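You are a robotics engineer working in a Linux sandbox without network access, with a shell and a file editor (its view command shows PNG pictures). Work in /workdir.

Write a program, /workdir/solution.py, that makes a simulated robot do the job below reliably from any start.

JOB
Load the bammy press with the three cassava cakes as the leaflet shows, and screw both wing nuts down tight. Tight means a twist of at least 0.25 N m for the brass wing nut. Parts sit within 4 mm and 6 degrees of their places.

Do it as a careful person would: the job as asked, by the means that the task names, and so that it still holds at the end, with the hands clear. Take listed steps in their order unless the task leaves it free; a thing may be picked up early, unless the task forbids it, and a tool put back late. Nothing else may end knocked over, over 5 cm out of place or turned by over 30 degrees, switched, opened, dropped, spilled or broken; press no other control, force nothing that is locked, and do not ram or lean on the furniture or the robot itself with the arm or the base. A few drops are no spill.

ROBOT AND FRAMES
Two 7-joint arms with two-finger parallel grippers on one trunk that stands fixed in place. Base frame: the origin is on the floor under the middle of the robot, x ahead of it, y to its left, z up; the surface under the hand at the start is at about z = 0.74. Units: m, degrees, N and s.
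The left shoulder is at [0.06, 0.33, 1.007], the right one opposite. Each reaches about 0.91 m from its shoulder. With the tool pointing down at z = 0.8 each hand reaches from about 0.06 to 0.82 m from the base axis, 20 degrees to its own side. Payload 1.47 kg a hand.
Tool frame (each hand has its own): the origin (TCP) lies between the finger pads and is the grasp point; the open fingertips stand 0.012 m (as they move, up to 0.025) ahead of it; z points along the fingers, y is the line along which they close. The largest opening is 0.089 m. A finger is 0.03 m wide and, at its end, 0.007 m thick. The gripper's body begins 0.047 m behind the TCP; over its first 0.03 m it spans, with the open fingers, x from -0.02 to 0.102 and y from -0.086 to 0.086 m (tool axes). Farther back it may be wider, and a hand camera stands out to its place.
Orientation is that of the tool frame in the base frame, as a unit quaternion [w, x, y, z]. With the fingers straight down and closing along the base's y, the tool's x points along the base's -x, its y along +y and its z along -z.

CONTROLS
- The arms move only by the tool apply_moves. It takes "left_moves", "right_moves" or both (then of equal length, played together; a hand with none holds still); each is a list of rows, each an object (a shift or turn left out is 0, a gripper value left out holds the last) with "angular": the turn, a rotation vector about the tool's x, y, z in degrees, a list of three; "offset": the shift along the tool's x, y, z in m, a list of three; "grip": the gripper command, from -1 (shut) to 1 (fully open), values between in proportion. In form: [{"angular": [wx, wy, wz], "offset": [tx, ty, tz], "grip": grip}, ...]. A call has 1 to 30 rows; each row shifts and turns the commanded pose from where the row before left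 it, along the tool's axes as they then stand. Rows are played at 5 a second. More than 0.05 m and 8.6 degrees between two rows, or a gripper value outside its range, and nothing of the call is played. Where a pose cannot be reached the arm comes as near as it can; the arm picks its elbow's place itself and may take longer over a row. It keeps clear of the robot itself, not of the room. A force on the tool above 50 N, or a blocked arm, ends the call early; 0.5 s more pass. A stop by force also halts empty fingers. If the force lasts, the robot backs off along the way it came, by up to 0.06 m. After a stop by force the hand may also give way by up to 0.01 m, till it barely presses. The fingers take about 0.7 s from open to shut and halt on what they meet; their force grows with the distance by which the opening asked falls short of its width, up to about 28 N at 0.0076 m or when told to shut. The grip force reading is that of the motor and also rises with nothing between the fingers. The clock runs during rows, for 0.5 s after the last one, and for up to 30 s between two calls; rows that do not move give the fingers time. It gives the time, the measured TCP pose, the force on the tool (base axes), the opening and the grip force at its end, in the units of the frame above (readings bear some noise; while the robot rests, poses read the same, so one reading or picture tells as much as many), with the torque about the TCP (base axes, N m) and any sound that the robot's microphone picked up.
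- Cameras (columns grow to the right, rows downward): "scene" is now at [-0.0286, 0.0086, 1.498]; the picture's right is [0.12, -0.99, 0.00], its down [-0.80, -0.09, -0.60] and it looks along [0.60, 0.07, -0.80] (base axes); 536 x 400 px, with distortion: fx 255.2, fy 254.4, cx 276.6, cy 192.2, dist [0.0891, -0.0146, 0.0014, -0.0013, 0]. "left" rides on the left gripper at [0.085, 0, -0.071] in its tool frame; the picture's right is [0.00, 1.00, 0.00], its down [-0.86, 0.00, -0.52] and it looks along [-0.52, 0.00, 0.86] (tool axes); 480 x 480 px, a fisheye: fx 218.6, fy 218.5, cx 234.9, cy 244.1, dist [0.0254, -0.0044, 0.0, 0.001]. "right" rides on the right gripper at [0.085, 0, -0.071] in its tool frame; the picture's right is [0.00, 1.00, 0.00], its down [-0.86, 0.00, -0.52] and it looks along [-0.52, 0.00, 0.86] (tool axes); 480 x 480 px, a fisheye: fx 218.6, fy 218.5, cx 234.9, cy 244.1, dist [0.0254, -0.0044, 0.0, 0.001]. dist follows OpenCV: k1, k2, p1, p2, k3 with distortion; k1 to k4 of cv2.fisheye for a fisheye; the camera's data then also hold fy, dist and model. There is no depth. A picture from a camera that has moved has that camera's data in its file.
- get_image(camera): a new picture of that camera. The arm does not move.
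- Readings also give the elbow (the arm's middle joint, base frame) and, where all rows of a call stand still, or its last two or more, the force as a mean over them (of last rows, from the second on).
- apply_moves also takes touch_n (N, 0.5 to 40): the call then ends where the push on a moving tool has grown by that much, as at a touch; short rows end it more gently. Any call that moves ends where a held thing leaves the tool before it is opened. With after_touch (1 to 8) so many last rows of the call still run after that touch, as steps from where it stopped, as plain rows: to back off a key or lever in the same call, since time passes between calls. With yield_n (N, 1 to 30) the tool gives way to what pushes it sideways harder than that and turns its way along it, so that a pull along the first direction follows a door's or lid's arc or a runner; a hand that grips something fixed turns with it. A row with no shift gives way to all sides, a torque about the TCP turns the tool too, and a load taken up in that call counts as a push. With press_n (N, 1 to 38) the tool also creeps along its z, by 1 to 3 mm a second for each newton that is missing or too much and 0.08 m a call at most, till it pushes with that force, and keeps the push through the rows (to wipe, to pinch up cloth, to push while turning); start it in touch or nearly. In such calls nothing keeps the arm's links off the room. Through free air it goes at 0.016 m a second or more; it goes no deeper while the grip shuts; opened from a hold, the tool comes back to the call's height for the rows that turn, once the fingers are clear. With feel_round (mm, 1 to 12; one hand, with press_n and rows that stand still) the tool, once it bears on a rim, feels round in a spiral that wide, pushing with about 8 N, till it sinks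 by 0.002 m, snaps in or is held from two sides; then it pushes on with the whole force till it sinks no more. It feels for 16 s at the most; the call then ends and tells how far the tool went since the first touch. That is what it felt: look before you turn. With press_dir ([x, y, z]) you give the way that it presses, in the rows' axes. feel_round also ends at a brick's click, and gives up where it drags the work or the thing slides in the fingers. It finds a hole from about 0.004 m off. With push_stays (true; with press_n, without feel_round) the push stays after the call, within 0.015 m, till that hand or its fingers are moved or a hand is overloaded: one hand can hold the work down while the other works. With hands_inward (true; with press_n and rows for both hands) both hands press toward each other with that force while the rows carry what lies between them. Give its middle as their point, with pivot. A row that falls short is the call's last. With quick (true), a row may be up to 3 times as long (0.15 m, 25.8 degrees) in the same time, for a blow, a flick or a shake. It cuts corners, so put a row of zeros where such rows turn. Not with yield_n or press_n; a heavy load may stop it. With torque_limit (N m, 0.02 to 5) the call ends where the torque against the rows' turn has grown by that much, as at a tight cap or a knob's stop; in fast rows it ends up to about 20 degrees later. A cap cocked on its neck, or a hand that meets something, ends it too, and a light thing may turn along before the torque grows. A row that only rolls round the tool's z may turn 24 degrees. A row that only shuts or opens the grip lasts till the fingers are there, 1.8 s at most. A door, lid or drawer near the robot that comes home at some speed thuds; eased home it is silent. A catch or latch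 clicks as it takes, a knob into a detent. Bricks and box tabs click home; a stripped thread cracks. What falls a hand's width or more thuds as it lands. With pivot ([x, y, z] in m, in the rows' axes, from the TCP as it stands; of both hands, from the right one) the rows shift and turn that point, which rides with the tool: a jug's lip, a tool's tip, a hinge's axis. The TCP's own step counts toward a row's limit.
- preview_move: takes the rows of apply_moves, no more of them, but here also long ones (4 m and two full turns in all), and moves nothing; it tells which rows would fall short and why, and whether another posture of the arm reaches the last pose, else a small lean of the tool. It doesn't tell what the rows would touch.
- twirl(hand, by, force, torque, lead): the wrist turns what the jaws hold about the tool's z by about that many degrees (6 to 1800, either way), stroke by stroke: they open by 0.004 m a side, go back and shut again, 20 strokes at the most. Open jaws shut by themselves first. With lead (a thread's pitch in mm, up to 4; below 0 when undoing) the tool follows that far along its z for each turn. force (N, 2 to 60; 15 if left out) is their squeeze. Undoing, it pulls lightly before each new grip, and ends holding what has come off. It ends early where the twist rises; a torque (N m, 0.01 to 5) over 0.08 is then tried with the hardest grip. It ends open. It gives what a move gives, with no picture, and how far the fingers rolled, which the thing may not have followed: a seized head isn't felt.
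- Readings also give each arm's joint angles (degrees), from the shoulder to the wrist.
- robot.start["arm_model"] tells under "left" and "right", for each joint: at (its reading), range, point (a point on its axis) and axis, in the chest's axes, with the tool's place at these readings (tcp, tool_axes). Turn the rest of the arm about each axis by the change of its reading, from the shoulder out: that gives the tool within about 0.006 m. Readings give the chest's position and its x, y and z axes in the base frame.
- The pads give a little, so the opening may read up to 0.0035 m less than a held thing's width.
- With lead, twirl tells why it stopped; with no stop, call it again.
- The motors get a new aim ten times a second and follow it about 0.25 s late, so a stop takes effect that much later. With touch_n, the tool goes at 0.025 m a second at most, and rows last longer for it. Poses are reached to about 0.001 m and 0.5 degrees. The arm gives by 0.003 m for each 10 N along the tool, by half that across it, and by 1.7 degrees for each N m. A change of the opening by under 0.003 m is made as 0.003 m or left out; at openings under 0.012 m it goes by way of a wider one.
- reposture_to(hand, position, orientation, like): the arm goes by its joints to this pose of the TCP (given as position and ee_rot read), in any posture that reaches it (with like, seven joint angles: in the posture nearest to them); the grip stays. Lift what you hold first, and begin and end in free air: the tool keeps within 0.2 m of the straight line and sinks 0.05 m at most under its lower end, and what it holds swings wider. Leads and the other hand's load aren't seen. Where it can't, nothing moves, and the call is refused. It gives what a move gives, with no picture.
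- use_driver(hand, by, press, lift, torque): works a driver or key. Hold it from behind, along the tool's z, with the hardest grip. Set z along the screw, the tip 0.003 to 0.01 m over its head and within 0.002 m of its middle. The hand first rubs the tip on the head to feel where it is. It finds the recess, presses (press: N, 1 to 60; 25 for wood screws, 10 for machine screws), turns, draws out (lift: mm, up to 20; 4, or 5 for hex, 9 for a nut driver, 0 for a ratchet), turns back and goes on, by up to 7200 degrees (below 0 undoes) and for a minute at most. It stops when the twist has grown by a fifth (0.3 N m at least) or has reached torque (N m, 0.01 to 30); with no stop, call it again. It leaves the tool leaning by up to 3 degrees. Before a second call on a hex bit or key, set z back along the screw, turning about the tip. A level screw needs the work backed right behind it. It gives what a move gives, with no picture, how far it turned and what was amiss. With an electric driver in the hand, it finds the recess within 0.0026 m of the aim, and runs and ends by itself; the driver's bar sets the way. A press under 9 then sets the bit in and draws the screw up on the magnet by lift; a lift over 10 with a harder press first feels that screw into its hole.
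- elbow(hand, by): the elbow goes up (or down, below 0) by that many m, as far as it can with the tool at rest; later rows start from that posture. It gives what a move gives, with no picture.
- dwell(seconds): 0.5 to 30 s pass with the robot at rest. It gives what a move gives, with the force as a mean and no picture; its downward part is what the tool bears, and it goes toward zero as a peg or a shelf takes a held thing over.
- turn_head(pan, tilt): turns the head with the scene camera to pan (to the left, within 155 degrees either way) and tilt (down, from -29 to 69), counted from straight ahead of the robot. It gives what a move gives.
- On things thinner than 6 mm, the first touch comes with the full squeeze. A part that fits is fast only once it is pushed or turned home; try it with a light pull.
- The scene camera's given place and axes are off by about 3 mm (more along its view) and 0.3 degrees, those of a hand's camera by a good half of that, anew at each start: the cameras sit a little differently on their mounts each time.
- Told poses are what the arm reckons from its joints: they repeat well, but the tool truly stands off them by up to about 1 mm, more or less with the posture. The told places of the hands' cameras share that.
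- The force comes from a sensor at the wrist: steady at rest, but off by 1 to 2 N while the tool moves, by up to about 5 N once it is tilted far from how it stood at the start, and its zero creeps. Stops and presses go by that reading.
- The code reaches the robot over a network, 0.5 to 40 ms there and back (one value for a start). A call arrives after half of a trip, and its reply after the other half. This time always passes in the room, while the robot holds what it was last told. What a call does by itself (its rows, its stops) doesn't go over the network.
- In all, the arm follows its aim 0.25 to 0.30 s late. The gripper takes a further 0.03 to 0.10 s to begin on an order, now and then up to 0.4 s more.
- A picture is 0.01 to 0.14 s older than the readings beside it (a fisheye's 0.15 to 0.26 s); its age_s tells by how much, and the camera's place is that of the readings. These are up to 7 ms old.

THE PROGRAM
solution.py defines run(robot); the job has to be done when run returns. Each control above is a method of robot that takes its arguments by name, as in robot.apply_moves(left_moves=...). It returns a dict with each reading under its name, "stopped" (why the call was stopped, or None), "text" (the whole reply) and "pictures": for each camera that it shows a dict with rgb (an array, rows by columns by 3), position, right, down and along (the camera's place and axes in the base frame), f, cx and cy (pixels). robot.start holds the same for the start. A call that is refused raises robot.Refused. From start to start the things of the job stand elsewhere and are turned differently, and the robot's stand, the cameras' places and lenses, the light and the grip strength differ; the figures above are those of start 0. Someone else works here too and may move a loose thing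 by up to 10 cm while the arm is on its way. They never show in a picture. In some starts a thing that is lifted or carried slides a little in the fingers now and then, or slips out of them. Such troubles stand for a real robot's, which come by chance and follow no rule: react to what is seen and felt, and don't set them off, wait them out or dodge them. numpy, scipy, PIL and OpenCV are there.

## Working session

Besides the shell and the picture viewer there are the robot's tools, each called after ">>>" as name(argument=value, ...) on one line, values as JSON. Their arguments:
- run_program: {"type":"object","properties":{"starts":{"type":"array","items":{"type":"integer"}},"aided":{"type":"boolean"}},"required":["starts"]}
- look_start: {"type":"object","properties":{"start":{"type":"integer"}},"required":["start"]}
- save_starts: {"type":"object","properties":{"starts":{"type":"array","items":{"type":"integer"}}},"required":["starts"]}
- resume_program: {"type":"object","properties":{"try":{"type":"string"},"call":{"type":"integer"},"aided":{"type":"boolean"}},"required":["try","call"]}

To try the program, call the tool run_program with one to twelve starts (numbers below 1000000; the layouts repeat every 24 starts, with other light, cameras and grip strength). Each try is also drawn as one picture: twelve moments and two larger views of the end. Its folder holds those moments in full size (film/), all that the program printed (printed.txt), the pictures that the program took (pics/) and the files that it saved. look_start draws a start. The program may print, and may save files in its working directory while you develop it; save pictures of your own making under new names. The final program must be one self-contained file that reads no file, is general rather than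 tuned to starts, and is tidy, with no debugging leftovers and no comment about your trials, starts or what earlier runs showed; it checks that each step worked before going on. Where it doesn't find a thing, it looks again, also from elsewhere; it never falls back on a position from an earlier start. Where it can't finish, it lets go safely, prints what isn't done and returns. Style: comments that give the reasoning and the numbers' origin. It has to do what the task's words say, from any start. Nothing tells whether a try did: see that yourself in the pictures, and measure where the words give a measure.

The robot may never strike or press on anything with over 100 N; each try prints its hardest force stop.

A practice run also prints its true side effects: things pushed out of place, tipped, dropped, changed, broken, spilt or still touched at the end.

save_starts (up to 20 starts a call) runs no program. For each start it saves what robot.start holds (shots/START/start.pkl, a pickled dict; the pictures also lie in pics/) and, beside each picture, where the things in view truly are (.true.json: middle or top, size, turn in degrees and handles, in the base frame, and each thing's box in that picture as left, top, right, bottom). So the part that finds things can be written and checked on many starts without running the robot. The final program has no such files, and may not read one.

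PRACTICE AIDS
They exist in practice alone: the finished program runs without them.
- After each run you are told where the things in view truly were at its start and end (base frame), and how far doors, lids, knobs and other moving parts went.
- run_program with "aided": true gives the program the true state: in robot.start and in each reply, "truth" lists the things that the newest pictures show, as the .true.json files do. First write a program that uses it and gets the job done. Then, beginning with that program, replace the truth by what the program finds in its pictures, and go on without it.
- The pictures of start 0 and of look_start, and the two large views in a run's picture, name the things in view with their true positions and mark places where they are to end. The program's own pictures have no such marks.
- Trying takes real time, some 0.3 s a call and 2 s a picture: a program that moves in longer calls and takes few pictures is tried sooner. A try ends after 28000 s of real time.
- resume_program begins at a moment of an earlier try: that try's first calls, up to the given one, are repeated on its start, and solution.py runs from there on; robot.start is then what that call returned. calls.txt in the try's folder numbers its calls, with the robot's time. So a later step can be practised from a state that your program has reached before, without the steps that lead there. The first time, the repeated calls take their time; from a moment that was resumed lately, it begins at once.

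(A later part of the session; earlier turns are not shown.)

```bash
cd /workdir; cat src/g_job.py
```

```text
# ---------------------------------------------------------------- the job

# The leaflet's order. For each kind: the height of its places over the table, and where they lie along the press (mm).
SEATS, STUDS = (76, 0, -76), (148, -148)
STACK = {PAN: (30, [0]), RING: (34, SEATS), CAKE: (34, SEATS), PLUNGER: (56, SEATS), BAR: (102, [0]), NUT: (132, STUDS)}
CLEAR = 0.97    # a height of the TCP well above the studs
# How a part can shift in the hand: along the pads, across them and down, then turns about these.
SAGGING, SWINGING = (0.1 * MM, 1 * MM, 4 * MM, 1e-4, 1e-4, 1e-4), (2 * MM, 1 * MM, 4 * MM, 1, 8, 1)
# Where to try a part that is stopped on its way in: steps of the play that the parts have, so that no gap is missed.
ROUND_ABOUT = [0 * UP] + [spot for radius, count in ((1.6, 6), (3.2, 10)) for spot, _ in circles([0 * UP], radius * MM, count)]
LEAD, TRAVEL = 1.25 * MM, 8 * MM                 # the thread's pitch, and a nut's way from its start to the bar
TIGHT = 0.42                                     # N m: the 0.25 asked for, the thread's drag and a margin


class Job:
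    def __init__(self, robot):
        self.arms = [Arm(robot, "right"), Arm(robot, "left")]
        self.world = self.press = None
        self.vacant = []                       # the places still to be filled, in order, each as the part that belongs there
        self.turned = collections.Counter()    # degrees that the nut of each place has been run down
        self.arm = None                        # the one that is not parked
        self.part = None                       # the thing being dealt with
        self.load = None                       # and how it sits in the hand, once it is taken

    # ---- getting about

    def rise(self):
        """Draw the hand in and up to where it can swing freely. Near a straight wrist it is best not turned meanwhile."""
        arm = self.arm
        if arm.pose[2, 3] < CLEAR - 15 * MM or arm.pose[0, 3] > 0.68:
            goal = frame(arm.within(arm.pose, 0.6, CLEAR)[:3, 3], arm.pose[:3, :3])
            try:
                arm.go(*(Planner(self.world, None).route(arm, arm.drawn_in(goal)) if self.world else [goal]))
            except Trouble:
                if arm.pose[2, 3] < CLEAR - 40 * MM:
                    raise

    def park(self):
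        if self.arm:
            self.rise()
            self.arm.repose(self.arm.stance(0.36, 0.5 * self.arm.sign, 1.0))
            self.arm = None

    def visit(self, arm, goal):
        """Bring the empty hand to a pose from above, with the other arm out of the way."""
        if self.arm is not arm:
            self.park()
        self.arm = arm
        self.rise()
        arm.repose(arm.within(goal, 0.6, CLEAR))
        arm.go(*Planner(self.world, None).route(arm, goal), goal)

    def carry_to(self, planner, tool):
        self.arm.go(*planner.route(self.arm, tool, self.load.held), speed=0.15)

    # ---- looking

    def survey(self):
        """Find everything on the table, and each camera's true place on its hand."""
        # Each hand's camera sees its half of the table from four stations; for the far side the hand leans out.
        tour = (0.36, 0.5, 1.0, 0), (0.72, 0.53, 0.96, 25), (0.72, 0.18, 0.96, 25), (0.42, 0.17, 1.0, 0)
        stations = {arm: [arm.stance(x, y * arm.sign, z, 0, tilt) for x, y, z, tilt in tour] for arm in self.arms}
        for arm in self.arms:
            arm.repose(stations[arm][0])
        views = {}
        for arm in self.arms:
            self.park()
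            self.arm, views[arm] = arm, []
            for station in stations[arm]:
                arm.go(station)
                views[arm].append(arm.look())
        everything = [view for arm in self.arms for view in views[arm]]
        self.world = World(everything)
        self.world.discover(everything, PRESS, 0.25)    # the cameras do not agree well as yet
        self.search(PRESS)
        if not self.world.of(PRESS):
            raise Trouble("the press is nowhere to be seen")
        self.press = self.world.of(PRESS)[0]
        for arm in reversed(self.arms):
            everything += self.calibrate(arm, views[arm])
        for shape in COUNT:
            self.world.discover(everything, shape)
        dbg_world(self.world)  # dev
        for shape in COUNT:
            self.search(shape)
        self.vacant = [Thing(shape, self.press.pose @ shift(x * MM, 0, height * MM))
                       for shape, (height, spots) in STACK.items() for x in spots]

    def calibrate(self, arm, earlier):
        """Look at the press with the hand turned four ways: the mount's error turns with it and so stands out."""
        centre = arm.within(self.press.pose, 0.62, 0.93)[:3, 3]
        aside = np.cross(UP, unit((centre - arm.shoulder) * (1, 1, 0)))
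        views = []
        for k, roll in enumerate((-135, -45, 45, 135)):
            station = arm.stance(*(centre + aside * 0.07 * (-1) ** k), roll)
            if k:
                arm.go(station)
            else:
                self.visit(arm, station)
            views.append(arm.look())
        near = [view for view in earlier if apart(view.pose, self.press.pose) < 0.33]
        fit = Fit(views + near, PRESS, self.press.pose, SLIDING, WIDE_SEARCH + (2,), mount=np.zeros(6))
        dbg('calibrated', arm.side, '%.2f' % fit.score, fit.pose[:2, 3] * 1e3, '%.2f' % heading(fit.pose), fit.mount[:3] * 1e3, fit.mount[3:])  # dev
        if fit.score < 0.4:
            raise Trouble("the press is not seen well enough")
        arm.mount = fit.mount
        for view in earlier:
            view.remount(arm.mount)
        if arm.side == "left":
            # The left arm says where the press is; its x is to point to the robot's left.
            self.press.pose = fit.pose @ turn(z=180 * (fit.pose[1, 0] < 0))
        else:
            arm.correct(self.press.pose @ inverse(fit.pose), earlier + views)
        return views

    def align(self, view):
        """The arm's reckoning is off by a millimetre or two that change with its posture: put it right by the press."""
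        others = self.world.bodies(self.press, self.press.pose)
        fit = Fit([view], PRESS, self.press.pose, (2 * MM, 2 * MM, 1e-6, 1e-4, 1e-4, 0.3), others=others)
        spot = carry(inverse(self.press.pose), self.arm.pose[:3, 3])
        dbg('   align %.2f %d' % (fit.score, fit.count), (carry(self.press.pose, spot) - carry(fit.pose, spot))[:2] * 1e3)  # dev
        if fit.count > 50 and fit.score > 0.7:
            self.arm.correct(shift(*(carry(self.press.pose, spot) - carry(fit.pose, spot))), [view])

    def look_round(self, arm, pose):
        """Two pictures of a spot from opposite sides."""
        views = []
        for roll in (-70, 70):
            self.visit(arm, arm.stance(*arm.within(pose, 0.66, 0.93)[:3, 3], roll))
            views.append(arm.look())
        return views

    def search(self, shape, near=None):
        """Look about, nearest to a pose first, till all things of a kind are known."""
        spots = [(arm, arm.stance(x, y * arm.sign, 0.94, 0, 25 * (x > 0.6))) for arm in self.arms
                 for x in (0.33, 0.52, 0.72) for y in (0.08, 0.3, 0.52)]
        if near is not None:
            spots.sort(key=lambda spot: apart(spot[1], near))
        for arm, station in spots:
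            if len(self.world.of(shape)) >= COUNT[shape]:
                return
            dbg('searching', shape.name, station[:3, 3])  # dev
            self.visit(arm, station)
            self.world.review(arm.look())

    # ---- taking and setting down

    def examine(self, views):
        """Measure the part with one more picture, which also shows whether anything has been moved."""
        views.append(self.arm.look())
        self.world.review(views[-1], self.part)
        if self.part not in self.world.things:
            raise Trouble(f"the {self.part.shape.name} is not where it was")
        score = self.world.measure(self.part, views)  # dev
        dbg_thing('measured %.2f' % score, self.part, views[-1])  # dev
        #+self.world.measure(self.part, views)

    def approach(self, hold):
        """Come close over the part, looking from afar and from near. Returns the grasp as it is then."""
        arm, part = hold.arm, self.part
        # Seen face on, a tilt hardly shows.
        views = self.look_round(arm, part.pose) if lean(part.pose) > 1 else []
        self.visit(arm, hold.tool @ shift(z=-HIGH))
        self.examine(views)
        planner, planned = Planner(self.world, part), copy.copy(part)
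        hold = planner.hold(arm, part.pose, True) or planner.hold(arm, part.pose, False)
        if hold:
            high = hold.tool @ shift(z=-HIGH)
            arm.open_to(hold.opening)
            arm.go(*planner.route(arm, high), high, hold.tool @ shift(z=-HOVER), speed=0.15)
            self.examine(views)
        if not hold or np.linalg.norm(part.middle - planned.middle) > 6 * MM or abs(lean(part.pose) - lean(planned.pose)) > 10:
            self.part = None    # it is untouched, and now better known
            raise Trouble(f"the {part.shape.name} lies otherwise than was thought")
        spin = 0 if part.shape.round or lean(part.pose) > 1 else wrap(heading(part.pose) - heading(planned.pose), 180)
        change = shift(*part.middle) @ turn(z=spin) @ shift(*-planned.middle)
        hold.tool, part.pose = change @ hold.tool, change @ planned.pose
        arm.go(hold.tool @ shift(z=-HOVER), speed=0.05)
        return hold

    def take(self, hold):
        """Grasp the part, lift it a little and see how it sits in the hand."""
        hold = self.approach(hold)
        arm, shape = hold.arm, self.part.shape
        short = arm.feel(hold.tool, 5, 4 * MM)
        dbg_arm('down', arm, hold.tool)  # dev
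        if short > 2.5 * MM or not self.shut(hold.grip):
            self.world.failed.append(hold.tool)
            arm.open_to(hold.opening)
            raise Trouble(f"the fingers did not get round the {shape.name}")
        dbg_arm('shut', arm, hold.tool)  # dev
        # The pads centre the part and turn it their way; along them it stays where it stood.
        x, _, z = (inverse(arm.pose) @ hold.tool)[:3, 3]
        held = shift(x, 0, z) @ inverse(hold.tool) @ self.part.pose
        self.load = Load(hold, held @ turn(z=shape.round * (bearing(held[1, :2]) - 90)))
        arm.go(arm.drawn_in(shift(z=25 * MM) @ arm.pose), speed=0.06)
        if not self.gauge(arm.look()):
            raise Trouble(f"the {shape.name} did not come up with the hand")

    def shut(self, grip):
        """Shut the fingers on the part. Returns whether they hold it."""
        if not grip.asked:
            self.arm.open_to(0)
            return grip.holds(self.arm)
        # A soft part that is met fast bounces between the pads: close in by short steps and let it settle.
        for opening in np.linspace(grip.width + 2, grip.asked, 4):
            self.arm.open_to(opening * MM)
            dbg_arm('closing', self.arm)  # dev
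        for _ in range(4):
            self.arm.rest(1)
            if grip.holds(self.arm) and abs(self.arm.opening / MM - grip.asked) < 1.5:
                break
        return grip.holds(self.arm)

    def gauge(self, view):
        """Measure how the load sits between the pads. Returns whether it is there at all."""
        arm, load = self.arm, self.load
        believed = arm.pose @ load.held
        # One picture cannot tell how far off the part is, but it only slides straight down, or swings between the pads.
        axes = np.array([np.cross(arm.pose[:3, 1], UP), arm.pose[:3, 1], UP]).T
        ways = [(0, 0, SAGGING), (0.15, 0, SWINGING)] + [(0.15, sag * MM, SAGGING) for sag in (7, 14, 21)]
        fits = [(Fit([view], self.part.shape.held, shift(z=-sag) @ believed, spread, WIDE_SEARCH, axes=axes, slop=2), doubt)
                for doubt, sag, spread in ways]
        fit = max(fits, key=lambda entry: entry[0].score - entry[1])[0]
        dbg_held(self.part, load, inverse(arm.pose) @ fit.pose, fit, view, arm)  # dev
        there = load.hold.grip.holds(arm)
        if there and fit.score > 0.6:
            load.held = inverse(arm.pose) @ fit.pose
        self.part.pose = arm.pose @ load.held
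        return there

    def let_go(self):
        """Open the fingers just clear of the load and draw back."""
        arm, load, self.load = self.arm, self.load, None
        self.part.pose = arm.pose @ load.held
        arm.open_to((load.hold.grip.width + 10) * MM)
        arm.go(arm.drawn_in(shift(z=HOVER) @ arm.pose), speed=0.1)

    def set_down(self):
        """Put the load on a free spot of the table from which it can be taken squarely when its turn comes."""
        arm, part, load = self.arm, self.part, self.load
        place = next(place.pose for place in self.vacant if place.shape is part.shape)
        planner = Planner(self.world_for(part.shape), part)
        takers = [taker for taker in self.arms if planner.seating(taker, place) is not None] or self.arms
        tool = planner.staging(arm, load.hold.grip, load.held, takers, place)
        if tool is None:
            raise Trouble(f"there is no free spot for the {part.shape.name}")
        self.carry_to(Planner(self.world, part), tool)
        arm.feel(shift(z=-3 * MM) @ tool, 2.5, 2 * MM)
        dbg_arm('set down', arm, tool)  # dev
        self.let_go()
        part.pose = standing(*part.middle[:2], TABLE, heading(part.pose))

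    # ---- fitting parts to the press

    def insert(self, place):
        """Put the load into its place, trying round about if it is stopped. Returns whether it went in."""
        arm, part, load = self.arm, self.part, self.load
        planner = Planner(self.world, part)
        tool = planner.seating(arm, place.pose, load.held)
        if tool is None:
            return False
        self.carry_to(planner, tool)
        for offset in ROUND_ABOUT:
            view = arm.look()
            if not self.gauge(view):
                raise Trouble(f"the {part.shape.name} has slipped out")
            self.align(view)
            tool = planner.seating(arm, place.pose, load.held)
            if tool is None:
                return False
            aim = shift(*offset) @ tool
            over = shift(z=planner.relief(12).lift(carry(aim @ load.held, part.shape.skin)) + 5 * MM) @ aim
            arm.go(over, speed=0.05, rest=2)
            dbg_arm('over', arm, over)  # dev
            if self.lower(aim):
                return True
            arm.go(shift(z=over[2, 3] - arm.pose[2, 3] + 5 * MM) @ arm.pose, speed=0.05)
        return False

    def lower(self, aim):
        """Feel the load down to the aim. Returns whether it got there."""
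        arm, shape, grip = self.arm, self.part.shape, self.load.hold.grip
        arm.feel(shift(z=-grip.beyond * MM) @ aim, 3, 2 * MM)
        dbg_arm('lowered', arm, aim)  # dev
        if shape is NUT:
            # Only a nut that has caught the thread stands a pull.
            low = arm.pose
            arm.feel(shift(z=6 * MM) @ low, 4, 1 * MM)
            dbg_arm('pulled', arm, aim)  # dev
            return arm.pose[2, 3] - low[2, 3] < 3 * MM
        if shape in (PAN, RING) and grip.shy * MM < arm.pose[2, 3] - aim[2, 3] < 8 * MM:
            arm.play([{}] * 4, press_n=5)    # one that only rubs on an edge slides in under a light push
            dbg_arm('pressed', arm, aim)  # dev
        return arm.pose[2, 3] - aim[2, 3] < grip.shy * MM

    def sits(self, place, views):
        """Whether the pictures show the part level in that place; if so, it is noted as done."""
        part = self.part
        others = self.world.bodies(part, place.pose)
        fit = Fit(views, part.shape.seated, place.pose, SLIDING, others=others)
        free = Fit(views, part.shape.seated, fit.pose, FREE, others=others)
        dbg('   seated? %.2f off' % fit.score, (inverse(place.pose) @ fit.pose)[:3, 3] * 1e3, '%.1f' % wrap(heading(fit.pose) - heading(place.pose), 180), 'free %.2f' % free.score, (inverse(place.pose) @ free.pose)[:3, 3] * 1e3, 'lean %.1f' % lean(free.pose))  # dev
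        # The task allows 4 mm and 6 degrees.
        propped = free.score > fit.score + 0.15 and (lean(free.pose) > 6 or free.pose[2, 3] > place.pose[2, 3] + 4 * MM)
        if fit.score < 0.45 or apart(fit.pose, place.pose) > 4 * MM or propped:
            return False
        self.settle(place, fit.pose)
        dbg_thing('seated', part, views[-1])  # dev
        return True

    def settle(self, place, pose):
        """Note the part as done. What goes into a pan or a ring has to go by where that really lies."""
        self.part.pose, self.part.fixed = pose, True
        if self.part not in self.world.things:
            self.world.things.append(self.part)
        self.vacant.remove(place)
        for later in self.vacant:
            if place.shape in (PAN, RING) and later.shape in (RING, CAKE, PLUNGER) and place.covers(later.pose):
                later.pose = pose @ inverse(place.pose) @ later.pose

    def screw(self, place):
        """Run the nut between the fingers down its stud in half turns, and tighten it."""
        arm, grip, self.load = self.arm, GRIPS[NUT][0], None
        x, y, top = place.pose[:3, 3] + UP * (grip.tips[0] * MM + fingertip(grip.width * MM))
        for _ in range(24):
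            roll = arm.roll(arm.pose)
            rows = [{"angular": [0, 0, 20], "offset": [0, 0, LEAD * 20 / 360]}] * max(1, round((roll + 90) / 20))
            push = {} if self.turned[place] else {"press_n": 4}    # it starts the thread
            stopped = arm.play(rows, torque_limit=0.14, **push)
            dbg_arm('stroke %d' % _, arm, arm.stance(x, y, top, arm.roll(arm.pose)))  # dev
            tight = stopped and self.tighten()
            self.turned[place] += roll - arm.roll(arm.pose)
            down = min(LEAD * self.turned[place] / 360, TRAVEL)
            arm.open_to(56 * MM)    # clear of the wings
            if tight:
                arm.go(arm.drawn_in(shift(z=HOVER) @ arm.pose), speed=0.1)
                if down < 0.7 * TRAVEL:
                    raise Trouble("the nut binds before it is down on the bar")
                self.settle(place, standing(x, y, place.pose[2, 3] - TRAVEL, heading(arm.pose)))
                return
            # Half a turn back, the pads stand to the wings as they did.
            roll = arm.roll(arm.pose)
            if roll < -40:
                arm.play([{"angular": [0, 0, -22.5]}] * 8)
            arm.go(arm.stance(x, y, top - down, roll + 180 * (roll < -40)))
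            arm.open_to(0)
            if arm.opening < 12 * MM:    # only the stud
                arm.open_to(56 * MM)
                break
        raise Trouble("the nut does not run down its stud")

    def tighten(self):
        """Turn on by small steps. Returns whether the nut came to stand against the twist wanted."""
        for _ in range(25):
            self.arm.play([{"angular": [0, 0, 2]}, {}, {}])
            dbg_arm('tighten', self.arm)  # dev
            if self.arm.torque[2] > TIGHT:
                return True
        return False

    def resume_screwing(self, place):
        """Take hold of a nut that already sits on its stud, and screw it down."""
        planner = Planner(self.world, self.part)
        for arm in self.arms:
            tool = planner.seating(arm, place.pose)
            if tool is not None:
                self.visit(arm, shift(z=HOVER) @ tool)
                self.align(arm.look())
                arm.open_to(56 * MM)
                arm.feel(shift(z=-min(LEAD * self.turned[place] / 360, TRAVEL)) @ tool, 5, 4 * MM)
                arm.open_to(0)
                self.screw(place)
                return

    # ---- going on after trouble

    def recover(self):
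        """Keep the load if it is still in the hand; else free the hand and find the part again."""
        arm, part = self.arm, self.part
        if self.load:
            if self.gauge(arm.look()):
                return
            width, self.load = self.load.hold.grip.width, None
            arm.open_to((width + 10) * MM)
        if arm and arm.pose[2, 3] < CLEAR - HOVER:
            arm.go(arm.drawn_in(arm.pose @ shift(z=-HOVER)), speed=0.1)
        if not part.fixed:
            if part in self.world.things:
                self.world.things.remove(part)
            if len(self.world.of(part.shape)) < COUNT[part.shape]:
                self.find(part)
        self.part = None

    def find(self, part):
        """Look for a part from two sides where it was last: on the table, in the press, then in any attitude; then all over."""
        shape, near = part.shape, part.pose
        arm = min(self.arms, key=lambda arm: np.linalg.norm(arm.shoulder - near[:3, 3]) - 0.1 * (arm is self.arm))
        views = self.look_round(arm, near)
        self.world.discover(views, shape)
        if len(self.world.of(shape)) >= COUNT[shape]:
            return
        places = [place for place in self.vacant if place.shape is shape is self.vacant[0].shape]
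        if shape is not NUT and any(self.sits(place, views) for place in places):
            return
        fit = hunt(views, shape, near, 60 * MM, self.world.bodies(near=near))
        dbg('   hunted', fit and ('%.2f' % fit.score, fit.pose[:3, 3] * 1e3, 'lean %.0f' % lean(fit.pose)))  # dev
        if fit and fit.score > 0.5:
            part.pose = fit.pose
            self.world.things.append(part)
            dbg_thing('hunted', part, views[-1])  # dev
            for place in places:
                if shape is NUT and apart(part.pose, place.pose) < 4 * MM and part.middle[2] > place.pose[2, 3] - TRAVEL:
                    self.resume_screwing(place)
        self.search(shape, near)

    # ---- the order of things

    def world_for(self, shape):
        """The world as it will be when a kind's turn comes."""
        return self.world.supposing(itertools.takewhile(lambda place: place.shape is not shape, self.vacant))

    def next_part(self, place):
        """The part to take next for a place, and how. That may be one that first has to be moved aside."""
        world, wanted = self.world, self.world.loose(place.shape)
        parts = [thing for thing in world.things if thing.shape in STACK and not thing.fixed]
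        # A part that lies close to the press is moved before the growing stack walls it in.
        walled_in = [thing for thing in parts if thing not in wanted and apart(thing.pose, self.press.pose) < 0.25
                     and not choose(self.world_for(thing.shape), self.arms, [thing])]
        choice = choose(world, self.arms, walled_in) or choose(world, self.arms, wanted, place.pose)
        if not choice:
            in_the_way = [thing for thing in parts if thing not in wanted and choose(world.supposing(without=thing), self.arms, wanted)]
            choice = choose(world, self.arms, in_the_way)
        if choice:
            return choice
        if wanted:
            self.part = wanted[0]    # it may have been seen wrongly, so it is looked for again
        else:
            self.search(place.shape)
        raise Trouble(f"no {place.shape.name} can be taken")

    def advance(self, place):
        """Take a part, and put it either into the place or down where it is easier to take."""
        if not self.load:
            self.part, hold = self.next_part(place)
            dbg('==', self.part.shape.name, self.part.pose[:3, 3], hold.arm.side, 'square' * hold.square, 'lean %.0f cost %.1f' % (lean(hold.tool), hold.cost), hold.arm.reply['t'])  # dev
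            self.take(hold)
        if not (self.part.shape is place.shape and self.load.hold.square and self.insert(place)):
            self.set_down()
        elif place.shape is NUT:
            self.screw(place)
        else:
            self.let_go()
            view = self.arm.look()
            self.align(view)
            if not self.sits(place, [view]):
                raise Trouble(f"the {place.shape.name} is not seen to sit in its place")
        self.part = None

    def fill(self, place):
        """Get a part into a place, however often it is moved or lost on the way."""
        for _ in range(12):
            try:
                if self.part:
                    self.recover()
                if place not in self.vacant:
                    return
                self.advance(place)
            except Trouble as trouble:
                dbg('!! TROUBLE', trouble)  # dev
                print(f"Trying again: {trouble}.")
        if place in self.vacant:
            raise Trouble(f"no {place.shape.name} could be put in its place")

    def stand_down(self):
        """Put down what is still in the hand, and take the arm out of the way."""
        if self.load:
            try:
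                self.set_down()
            except Trouble:
                self.arm.feel(shift(z=TABLE - self.arm.pose[2, 3]) @ self.arm.pose, 2.5, 4 * MM)
                if self.load:
                    self.let_go()
        self.park()


def run(robot):
    job = Job(robot)
    try:
        job.survey()
        for place in list(job.vacant):
            job.fill(place)
        print("The press is loaded and both wing nuts are tight.")
    except (Trouble, robot.Refused) as trouble:
        left = ", ".join(place.shape.name for place in job.vacant) or "everything"
        print(f"Not finished, as {trouble}. Still to be put in: {left}.")
    try:
        job.stand_down()
    except (Trouble, robot.Refused) as trouble:
        print(f"The arm could not be parked: {trouble}.")
```

```bash
cd /workdir; cat src/a_geometry.py src/b_shapes.py
```

```text
import collections
import copy
import dataclasses
import functools
import itertools

import cv2
import numpy as np
from scipy.spatial import ConvexHull
from scipy.spatial.transform import Rotation

MM = 0.001
TABLE = 0.74
UP = np.array([0.0, 0.0, 1.0])


# ---------------------------------------------------------------- frames
# A pose is a 4 x 4 matrix; angles are in degrees unless named otherwise.

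def frame(position=(0, 0, 0), axes=np.eye(3)):
    pose = np.eye(4)
    pose[:3, :3], pose[:3, 3] = axes, position
    return pose


def shift(x=0.0, y=0.0, z=0.0):
    return frame((x, y, z))


def turn(x=0.0, y=0.0, z=0.0):
    return frame(axes=Rotation.from_rotvec([x, y, z], degrees=True).as_matrix())


def inverse(pose):
    return frame(-pose[:3, 3] @ pose[:3, :3], pose[:3, :3].T)


def carry(pose, points):
    return np.asarray(points) @ pose[:3, :3].T + pose[:3, 3]


def unit(vectors):
    return vectors / np.maximum(np.linalg.norm(vectors, axis=-1, keepdims=True), 1e-12)


def wrap(angle, period=360.0):
    return (angle + period / 2) % period - period / 2


def bearing(vector):
    return np.degrees(np.arctan2(vector[1], vector[0]))


def heading(pose):
    return bearing(pose[:2, 0])


def lean(pose):
    """Angle between the pose's z and the vertical, whichever way up it is."""
    return np.degrees(np.arccos(min(1.0, abs(pose[2, 2]))))


def turn_between(a, b):
    """Rotation vector, in a's axes, that turns pose a into pose b."""
    return Rotation.from_matrix(a[:3, :3].T @ b[:3, :3]).as_rotvec(degrees=True)


def apart(a, b):
    """Distance of two poses as seen from above."""
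    return np.linalg.norm(a[:2, 3] - b[:2, 3])


def standing(x, y, z=TABLE, yaw=0.0):
    return shift(x, y, z) @ turn(z=yaw)


def nudged(pose, step, axes=np.eye(3)):
    """The pose shifted by step[:3] and turned about its origin by step[3:], along the given axes."""
    spin = Rotation.from_rotvec(axes @ step[3:], degrees=True).as_matrix()
    return frame(pose[:3, 3] + axes @ step[:3], spin @ pose[:3, :3])


# ---------------------------------------------------------------- solids

class Solid:
    """A convex body from its corners in mm: face planes, and points along its edges."""

    def __init__(self, corners, spacing=3 * MM):
        self.corners, self.spacing = np.asarray(corners, float) * MM, spacing
        hull = ConvexHull(self.corners)
        self.triangles = self.corners[hull.simplices]
        self.planes = np.unique(hull.equations.round(6), axis=0)
        self.middle = (self.corners.min(0) + self.corners.max(0)) / 2
        self.radius = np.linalg.norm(self.corners - self.middle, axis=1).max()
        rows = []
        for face, neighbours in enumerate(hull.neighbors):
            for k, other in enumerate(neighbours):
                first, second = hull.equations[[face, other], :3]
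                if face < other and first @ second < 0.9999:
                    a, b = np.delete(self.triangles[face], k, 0)
                    count = max(1, round(np.linalg.norm(b - a) / spacing))
                    rows += [(a + (b - a) * (i + 0.5) / count, unit(b - a), first, second)
                             for i in range(count)]
        self.points, self.tangents, self.face_a, self.face_b = np.array(rows).transpose(1, 0, 2)

    def skin(self):
        """Points all over the surface, corners included."""
        points = [self.corners]
        for a, b, c in self.triangles:
            count = int(max(np.linalg.norm([b - a, c - b, a - c], axis=1)) / self.spacing) + 1
            i, j = np.tril_indices(count + 1)
            points.append(a + np.outer(i / count, b - a) + np.outer(j / count, c - b))
        points = np.vstack(points)
        return points[np.unique((points / self.spacing).round(), axis=0, return_index=True)[1]]

    def contour(self, eye):
        """Points, tangents and outward directions of the outline as seen from eye."""
        sight = eye - self.points
        on = ((sight * self.face_a).sum(1) > 0) != ((sight * self.face_b).sum(1) > 0)
        return self.points[on], self.tangents[on], unit(self.face_a[on] + self.face_b[on])

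    def entry(self, eye, rays):
        """How far each unit ray from eye runs before it enters the body (inf if it misses)."""
        result = np.full(len(rays), np.inf)
        to_middle = self.middle - eye
        near = to_middle @ to_middle - (rays @ to_middle) ** 2 < self.radius ** 2
        slope = rays[near] @ self.planes[:, :3].T
        cut = -(self.planes[:, :3] @ eye + self.planes[:, 3]) / np.where(abs(slope) < 1e-9, 1e-9, slope)
        enter = np.where(slope <= -1e-9, cut, 0).max(1)
        leave = np.where(slope > -1e-9, cut, np.inf).min(1)
        result[near] = np.where((enter > 0) & (enter < leave), enter, np.inf)
        return result

    def top(self, pose, spots, margin):
        """Height of the body over each (x, y) spot, once it is widened by margin (0 beside it)."""
        normals = self.planes[:, :3] @ pose[:3, :3].T
        offsets = self.planes[:, 3] - normals @ pose[:3, 3] - margin * np.linalg.norm(normals[:, :2], axis=1)
        upper = normals[:, 2] > -1e-6
        cut = -(spots @ normals[:, :2].T + offsets) / np.where(upper, np.maximum(normals[:, 2], 1e-6), normals[:, 2])
        high = cut[..., upper].min(-1)
        return np.where(high > cut[..., ~upper].max(-1), high, 0)


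def block(x, y, z, spacing=3 * MM):
    return Solid(list(itertools.product(x, y, z)), spacing)


def lathe(profile, at=(0, 0), sides=40, spacing=3 * MM):
    """A body of revolution from (radius, height) pairs."""
    angles = np.arange(sides) * 2 * np.pi / sides
    return Solid([(at[0] + r * np.cos(a), at[1] + r * np.sin(a), z) for r, z in profile for a in angles], spacing)


class Marks:
    """Lines on a part's surface, in mm and anticlockwise, with the colour mix in which they stand out.

    A width of 0 is a step, brighter on the inner side; else a bright line that wide.
    """

    def __init__(self, lines, mix, width=0.0):
        points, tangents = np.array(lines, float).transpose(1, 0, 2)
        self.points, self.tangents = points * MM, unit(tangents)
        self.outward = unit(np.cross(self.tangents, UP))
        self.mix, self.width = np.array(mix, float), width * MM


def circles(middles, radius, count):
    spokes = [np.array([np.cos(a), np.sin(a), 0]) for a in np.arange(count) * 2 * np.pi / count]
    return [(middle + radius * spoke, np.cross(UP, spoke)) for middle in middles for spoke in spokes]


def polyline(corners, spacing):
    lines = []
    for a, b in zip(np.array(corners), np.array(corners[1:])):
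        count = int(np.linalg.norm(b - a) / spacing)
        lines += [(a + (b - a) * i / count, b - a) for i in range(1, count)]
    return lines


def rectangle(x, y, z, spacing=4):
    return polyline([(x, -y, z), (x, y, z), (-x, y, z), (-x, -y, z), (x, -y, z)], spacing)


# ---------------------------------------------------------------- the things
# Sizes in mm, measured from the parts. Each thing's origin is the middle of its underside, x along its length.

NOT_BLUE = (1.0, 0.0, -0.62)    # this mix of red, green and blue is nearly nil on the table, in light or shade
SIDES = (-1, 1)


class Shape:
    """What a kind of thing looks like.

    colour names its class of pixels and level the height (mm) at which most of that shows from above.
    Its lines are the marks, and the outline of the outlined solids in the colour mix given;
    they may be off by slop pixels.
    """

    def __init__(self, name, solids, colour=None, level=0, marks=(), outlined=(), mix=NOT_BLUE, slop=1.0):
        self.name, self.solids, self.colour, self.level = name, solids, colour, level * MM
        self.marks, self.outlined, self.mix, self.slop = marks, outlined, np.array(mix, float), slop
        self.corners = np.vstack([solid.corners for solid in solids])
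        self.half_length, self.half_width, self.height = self.corners.max(0)
        self.round, self.long = self.half_length < 1.2 * self.half_width, self.half_length > 0.1
        # Some things show other lines when they are held, in the press, or fallen over.
        self.held = self.seated = self.fallen = self

    def skin(self):
        return np.vstack([solid.skin() for solid in self.solids])


def press_shape():
    plank = block((-170.7, 170.7), (-55, 55), (0, 30))
    fences = [block((-100, 100), (43 * side, 52 * side), (30, 39)) for side in SIDES]
    fences += [block((122 * side, 131 * side), (-30, 30), (30, 39)) for side in SIDES]
    posts = [lathe([(radius, 30), (radius, top)], (148 * side, 0), 16)
             for side in SIDES for radius, top in ((8.5, 102), (4, 137))]
    nails = circles([(158 * i, 40 * j, 31.5) for i in SIDES for j in SIDES], 3.6, 16)
    return Shape("press", [plank, *fences, *posts], "brown", 30,
                 [Marks(rectangle(170.7, 55, 30, 6), NOT_BLUE), Marks(nails, (-0.2, 0.4, 0.6))])


def pan_shape():
    walls = [block((-120, 120), (39.5 * side, 41 * side), (0, 18)) for side in SIDES]
    walls += [block((118.5 * side, 120 * side), (-41, 41), (0, 18)) for side in SIDES]
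    return Shape("pan", [block((-120, 120), (-41, 41), (0, 4), 8 * MM), *walls], "grey", 12,
                 [Marks(rectangle(120.3, 41, 18), (0.5, 0.7, -0.6))])


def ring_shape():
    angles = np.linspace(0, 2 * np.pi, 21)
    staves = [Solid([(r * np.cos(a), r * np.sin(a), z) for r in (27.3, 29.5) for a in pair for z in (0, 38)], 10 * MM)
              for pair in zip(angles, angles[1:])]
    ring = Shape("ring", staves, "steel", 38, [Marks(circles([(0, 0, 38)], 27.9, 72), (0.8, 0.2, -0.2), 2.5)])
    ring.fallen = Shape("ring", staves, outlined=[lathe([(29.5, 0), (29.5, 38)])])
    return ring


def cake_shape():
    body = lathe([(22.1, 0), (24.8, 3.7), (24.8, 20), (23, 22)])
    cake = Shape("cake", [body], "white", 22, outlined=[body], mix=(1, 0, -0.45))
    squeezed = Solid(body.corners / MM * (1.03, 0.87, 1))
    cake.held = Shape("cake", [squeezed], outlined=[squeezed], mix=cake.mix, slop=1.5)
    cake.seated = Shape("cake", [body], marks=[Marks(circles([(0, 0, 22)], 21.9, 48), (0.5, 0.5, 0))])
    return cake


def plunger_shape():
    solids = [lathe([(23, 0), (25.5, 2.8), (25.5, 16.5), (24, 18)]), lathe([(11.7, 18), (11.7, 44.6), (10.7, 45.6)], sides=24)]
    return Shape("plunger", solids, "tan", 17, outlined=solids, mix=(0.5, 0.5, -0.9))


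def bar_shape():
    holes = circles([(148 * side, 0, 22) for side in SIDES], 5.1, 20)
    return Shape("bar", [block((-168, 168), (-17, 17), (0, 22), 8 * MM)], "brown", 22,
                 [Marks(rectangle(168, 16.8, 22, 5), NOT_BLUE), Marks(holes, (-1, 0, 0))])


def nut_shape():
    hub, wing = lathe([(11, 0), (8, 12.4)], sides=24), ((8.5, 3), (22.4, 17.4), (18, 23.4), (14.4, 22.3), (6, 12.4))
    wings = [Solid([(x * side, y, z) for x, z in wing for y in (-2, 2)], 2 * MM) for side in SIDES]
    top = [Marks(circles([(0, 0, 12.4)], 3.8, 20), (-0.7, -0.5, 0.2)), Marks(circles([(0, 0, 12.4)], 8, 32), (0.5, 0.5, -0.6))]
    nut = Shape("nut", [hub, *wings], "brass", 12, top, wings, (0.3, 0.6, -0.7))
    nut.fallen = Shape("nut", nut.solids, outlined=nut.solids, mix=nut.mix)
    return nut


def board_shape():
    return Shape("board", [block((-130, 130), (-42.5, 42.5), (0, 12))], "green", 12,
                 [Marks(rectangle(130, 42.5, 12, 8), (-0.4, 1.3, -0.8))], slop=2)


def leaflet_shape():
    """It stands like a tent; the foot and the sides of each leaf are its lines."""
    leaves = [polyline([(x * side, y * side, z) for x, y, z in ((-210, 0, 265), (-210, -96, 0), (210, -96, 0), (210, 0, 265))], 10)
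              for side in SIDES]
    tent = Solid([(210 * side, y, z) for side in SIDES for y, z in ((-96, 0), (96, 0), (0, 265))], 50 * MM)
    return Shape("leaflet", [tent], "paper", 0, [Marks(leaves[0] + leaves[1], (1, 0, -0.3))], slop=2)


PRESS, PAN, RING, CAKE, PLUNGER = press_shape(), pan_shape(), ring_shape(), cake_shape(), plunger_shape()
BAR, NUT, BOARD, LEAFLET = bar_shape(), nut_shape(), board_shape(), leaflet_shape()
COUNT = {PRESS: 1, BAR: 1, PAN: 1, BOARD: 1, LEAFLET: 1, PLUNGER: 3, CAKE: 3, RING: 3, NUT: 2}


def fingertip(opening):
    """How far the fingertips stand ahead of the TCP: they swing on 55 mm links, 12 mm ahead when open."""
    sine = 0.645 - (0.0887 - opening) / 2 / 0.055
    return 0.012 + 0.055 * (np.sqrt(1 - sine ** 2) - 0.764)


GRIPPER_BODY = [block((-24, 32), (-52, 52), (-80, -46), 10 * MM), block((-55, 40), (-52, 52), (-200, -75), 14 * MM),
                block((72, 108), (-15, 15), (-97, -59), 8 * MM)]    # the last is the camera


@functools.lru_cache(None)
def hand_shape(opening):
    """The gripper in the tool frame, at an opening in whole mm."""
    half, tip = opening / 2, fingertip(opening * MM) / MM
    knuckle_y, knuckle_z = (np.interp(opening, [0, 27, 62, 89], track) for track in ([50, 64, 78, 86], [-35, -41, -51, -64]))
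    link = (half, tip - 36), (half + 13, tip - 37), (knuckle_y, knuckle_z), (knuckle_y, knuckle_z - 6), (half / 2 + 8, -50)
    fingers = [solid for side in SIDES for solid in (
        block((-15, 15), (side * half, side * (half + 7)), (tip - 9, tip)),
        block((-15.5, 15.5), (side * half, side * (half + 12)), (tip - 38, tip - 9), 5 * MM),
        Solid([(x, side * y, z) for x in (-15, 15) for y, z in link], 8 * MM))]
    return Shape("hand", GRIPPER_BODY + fingers)
```

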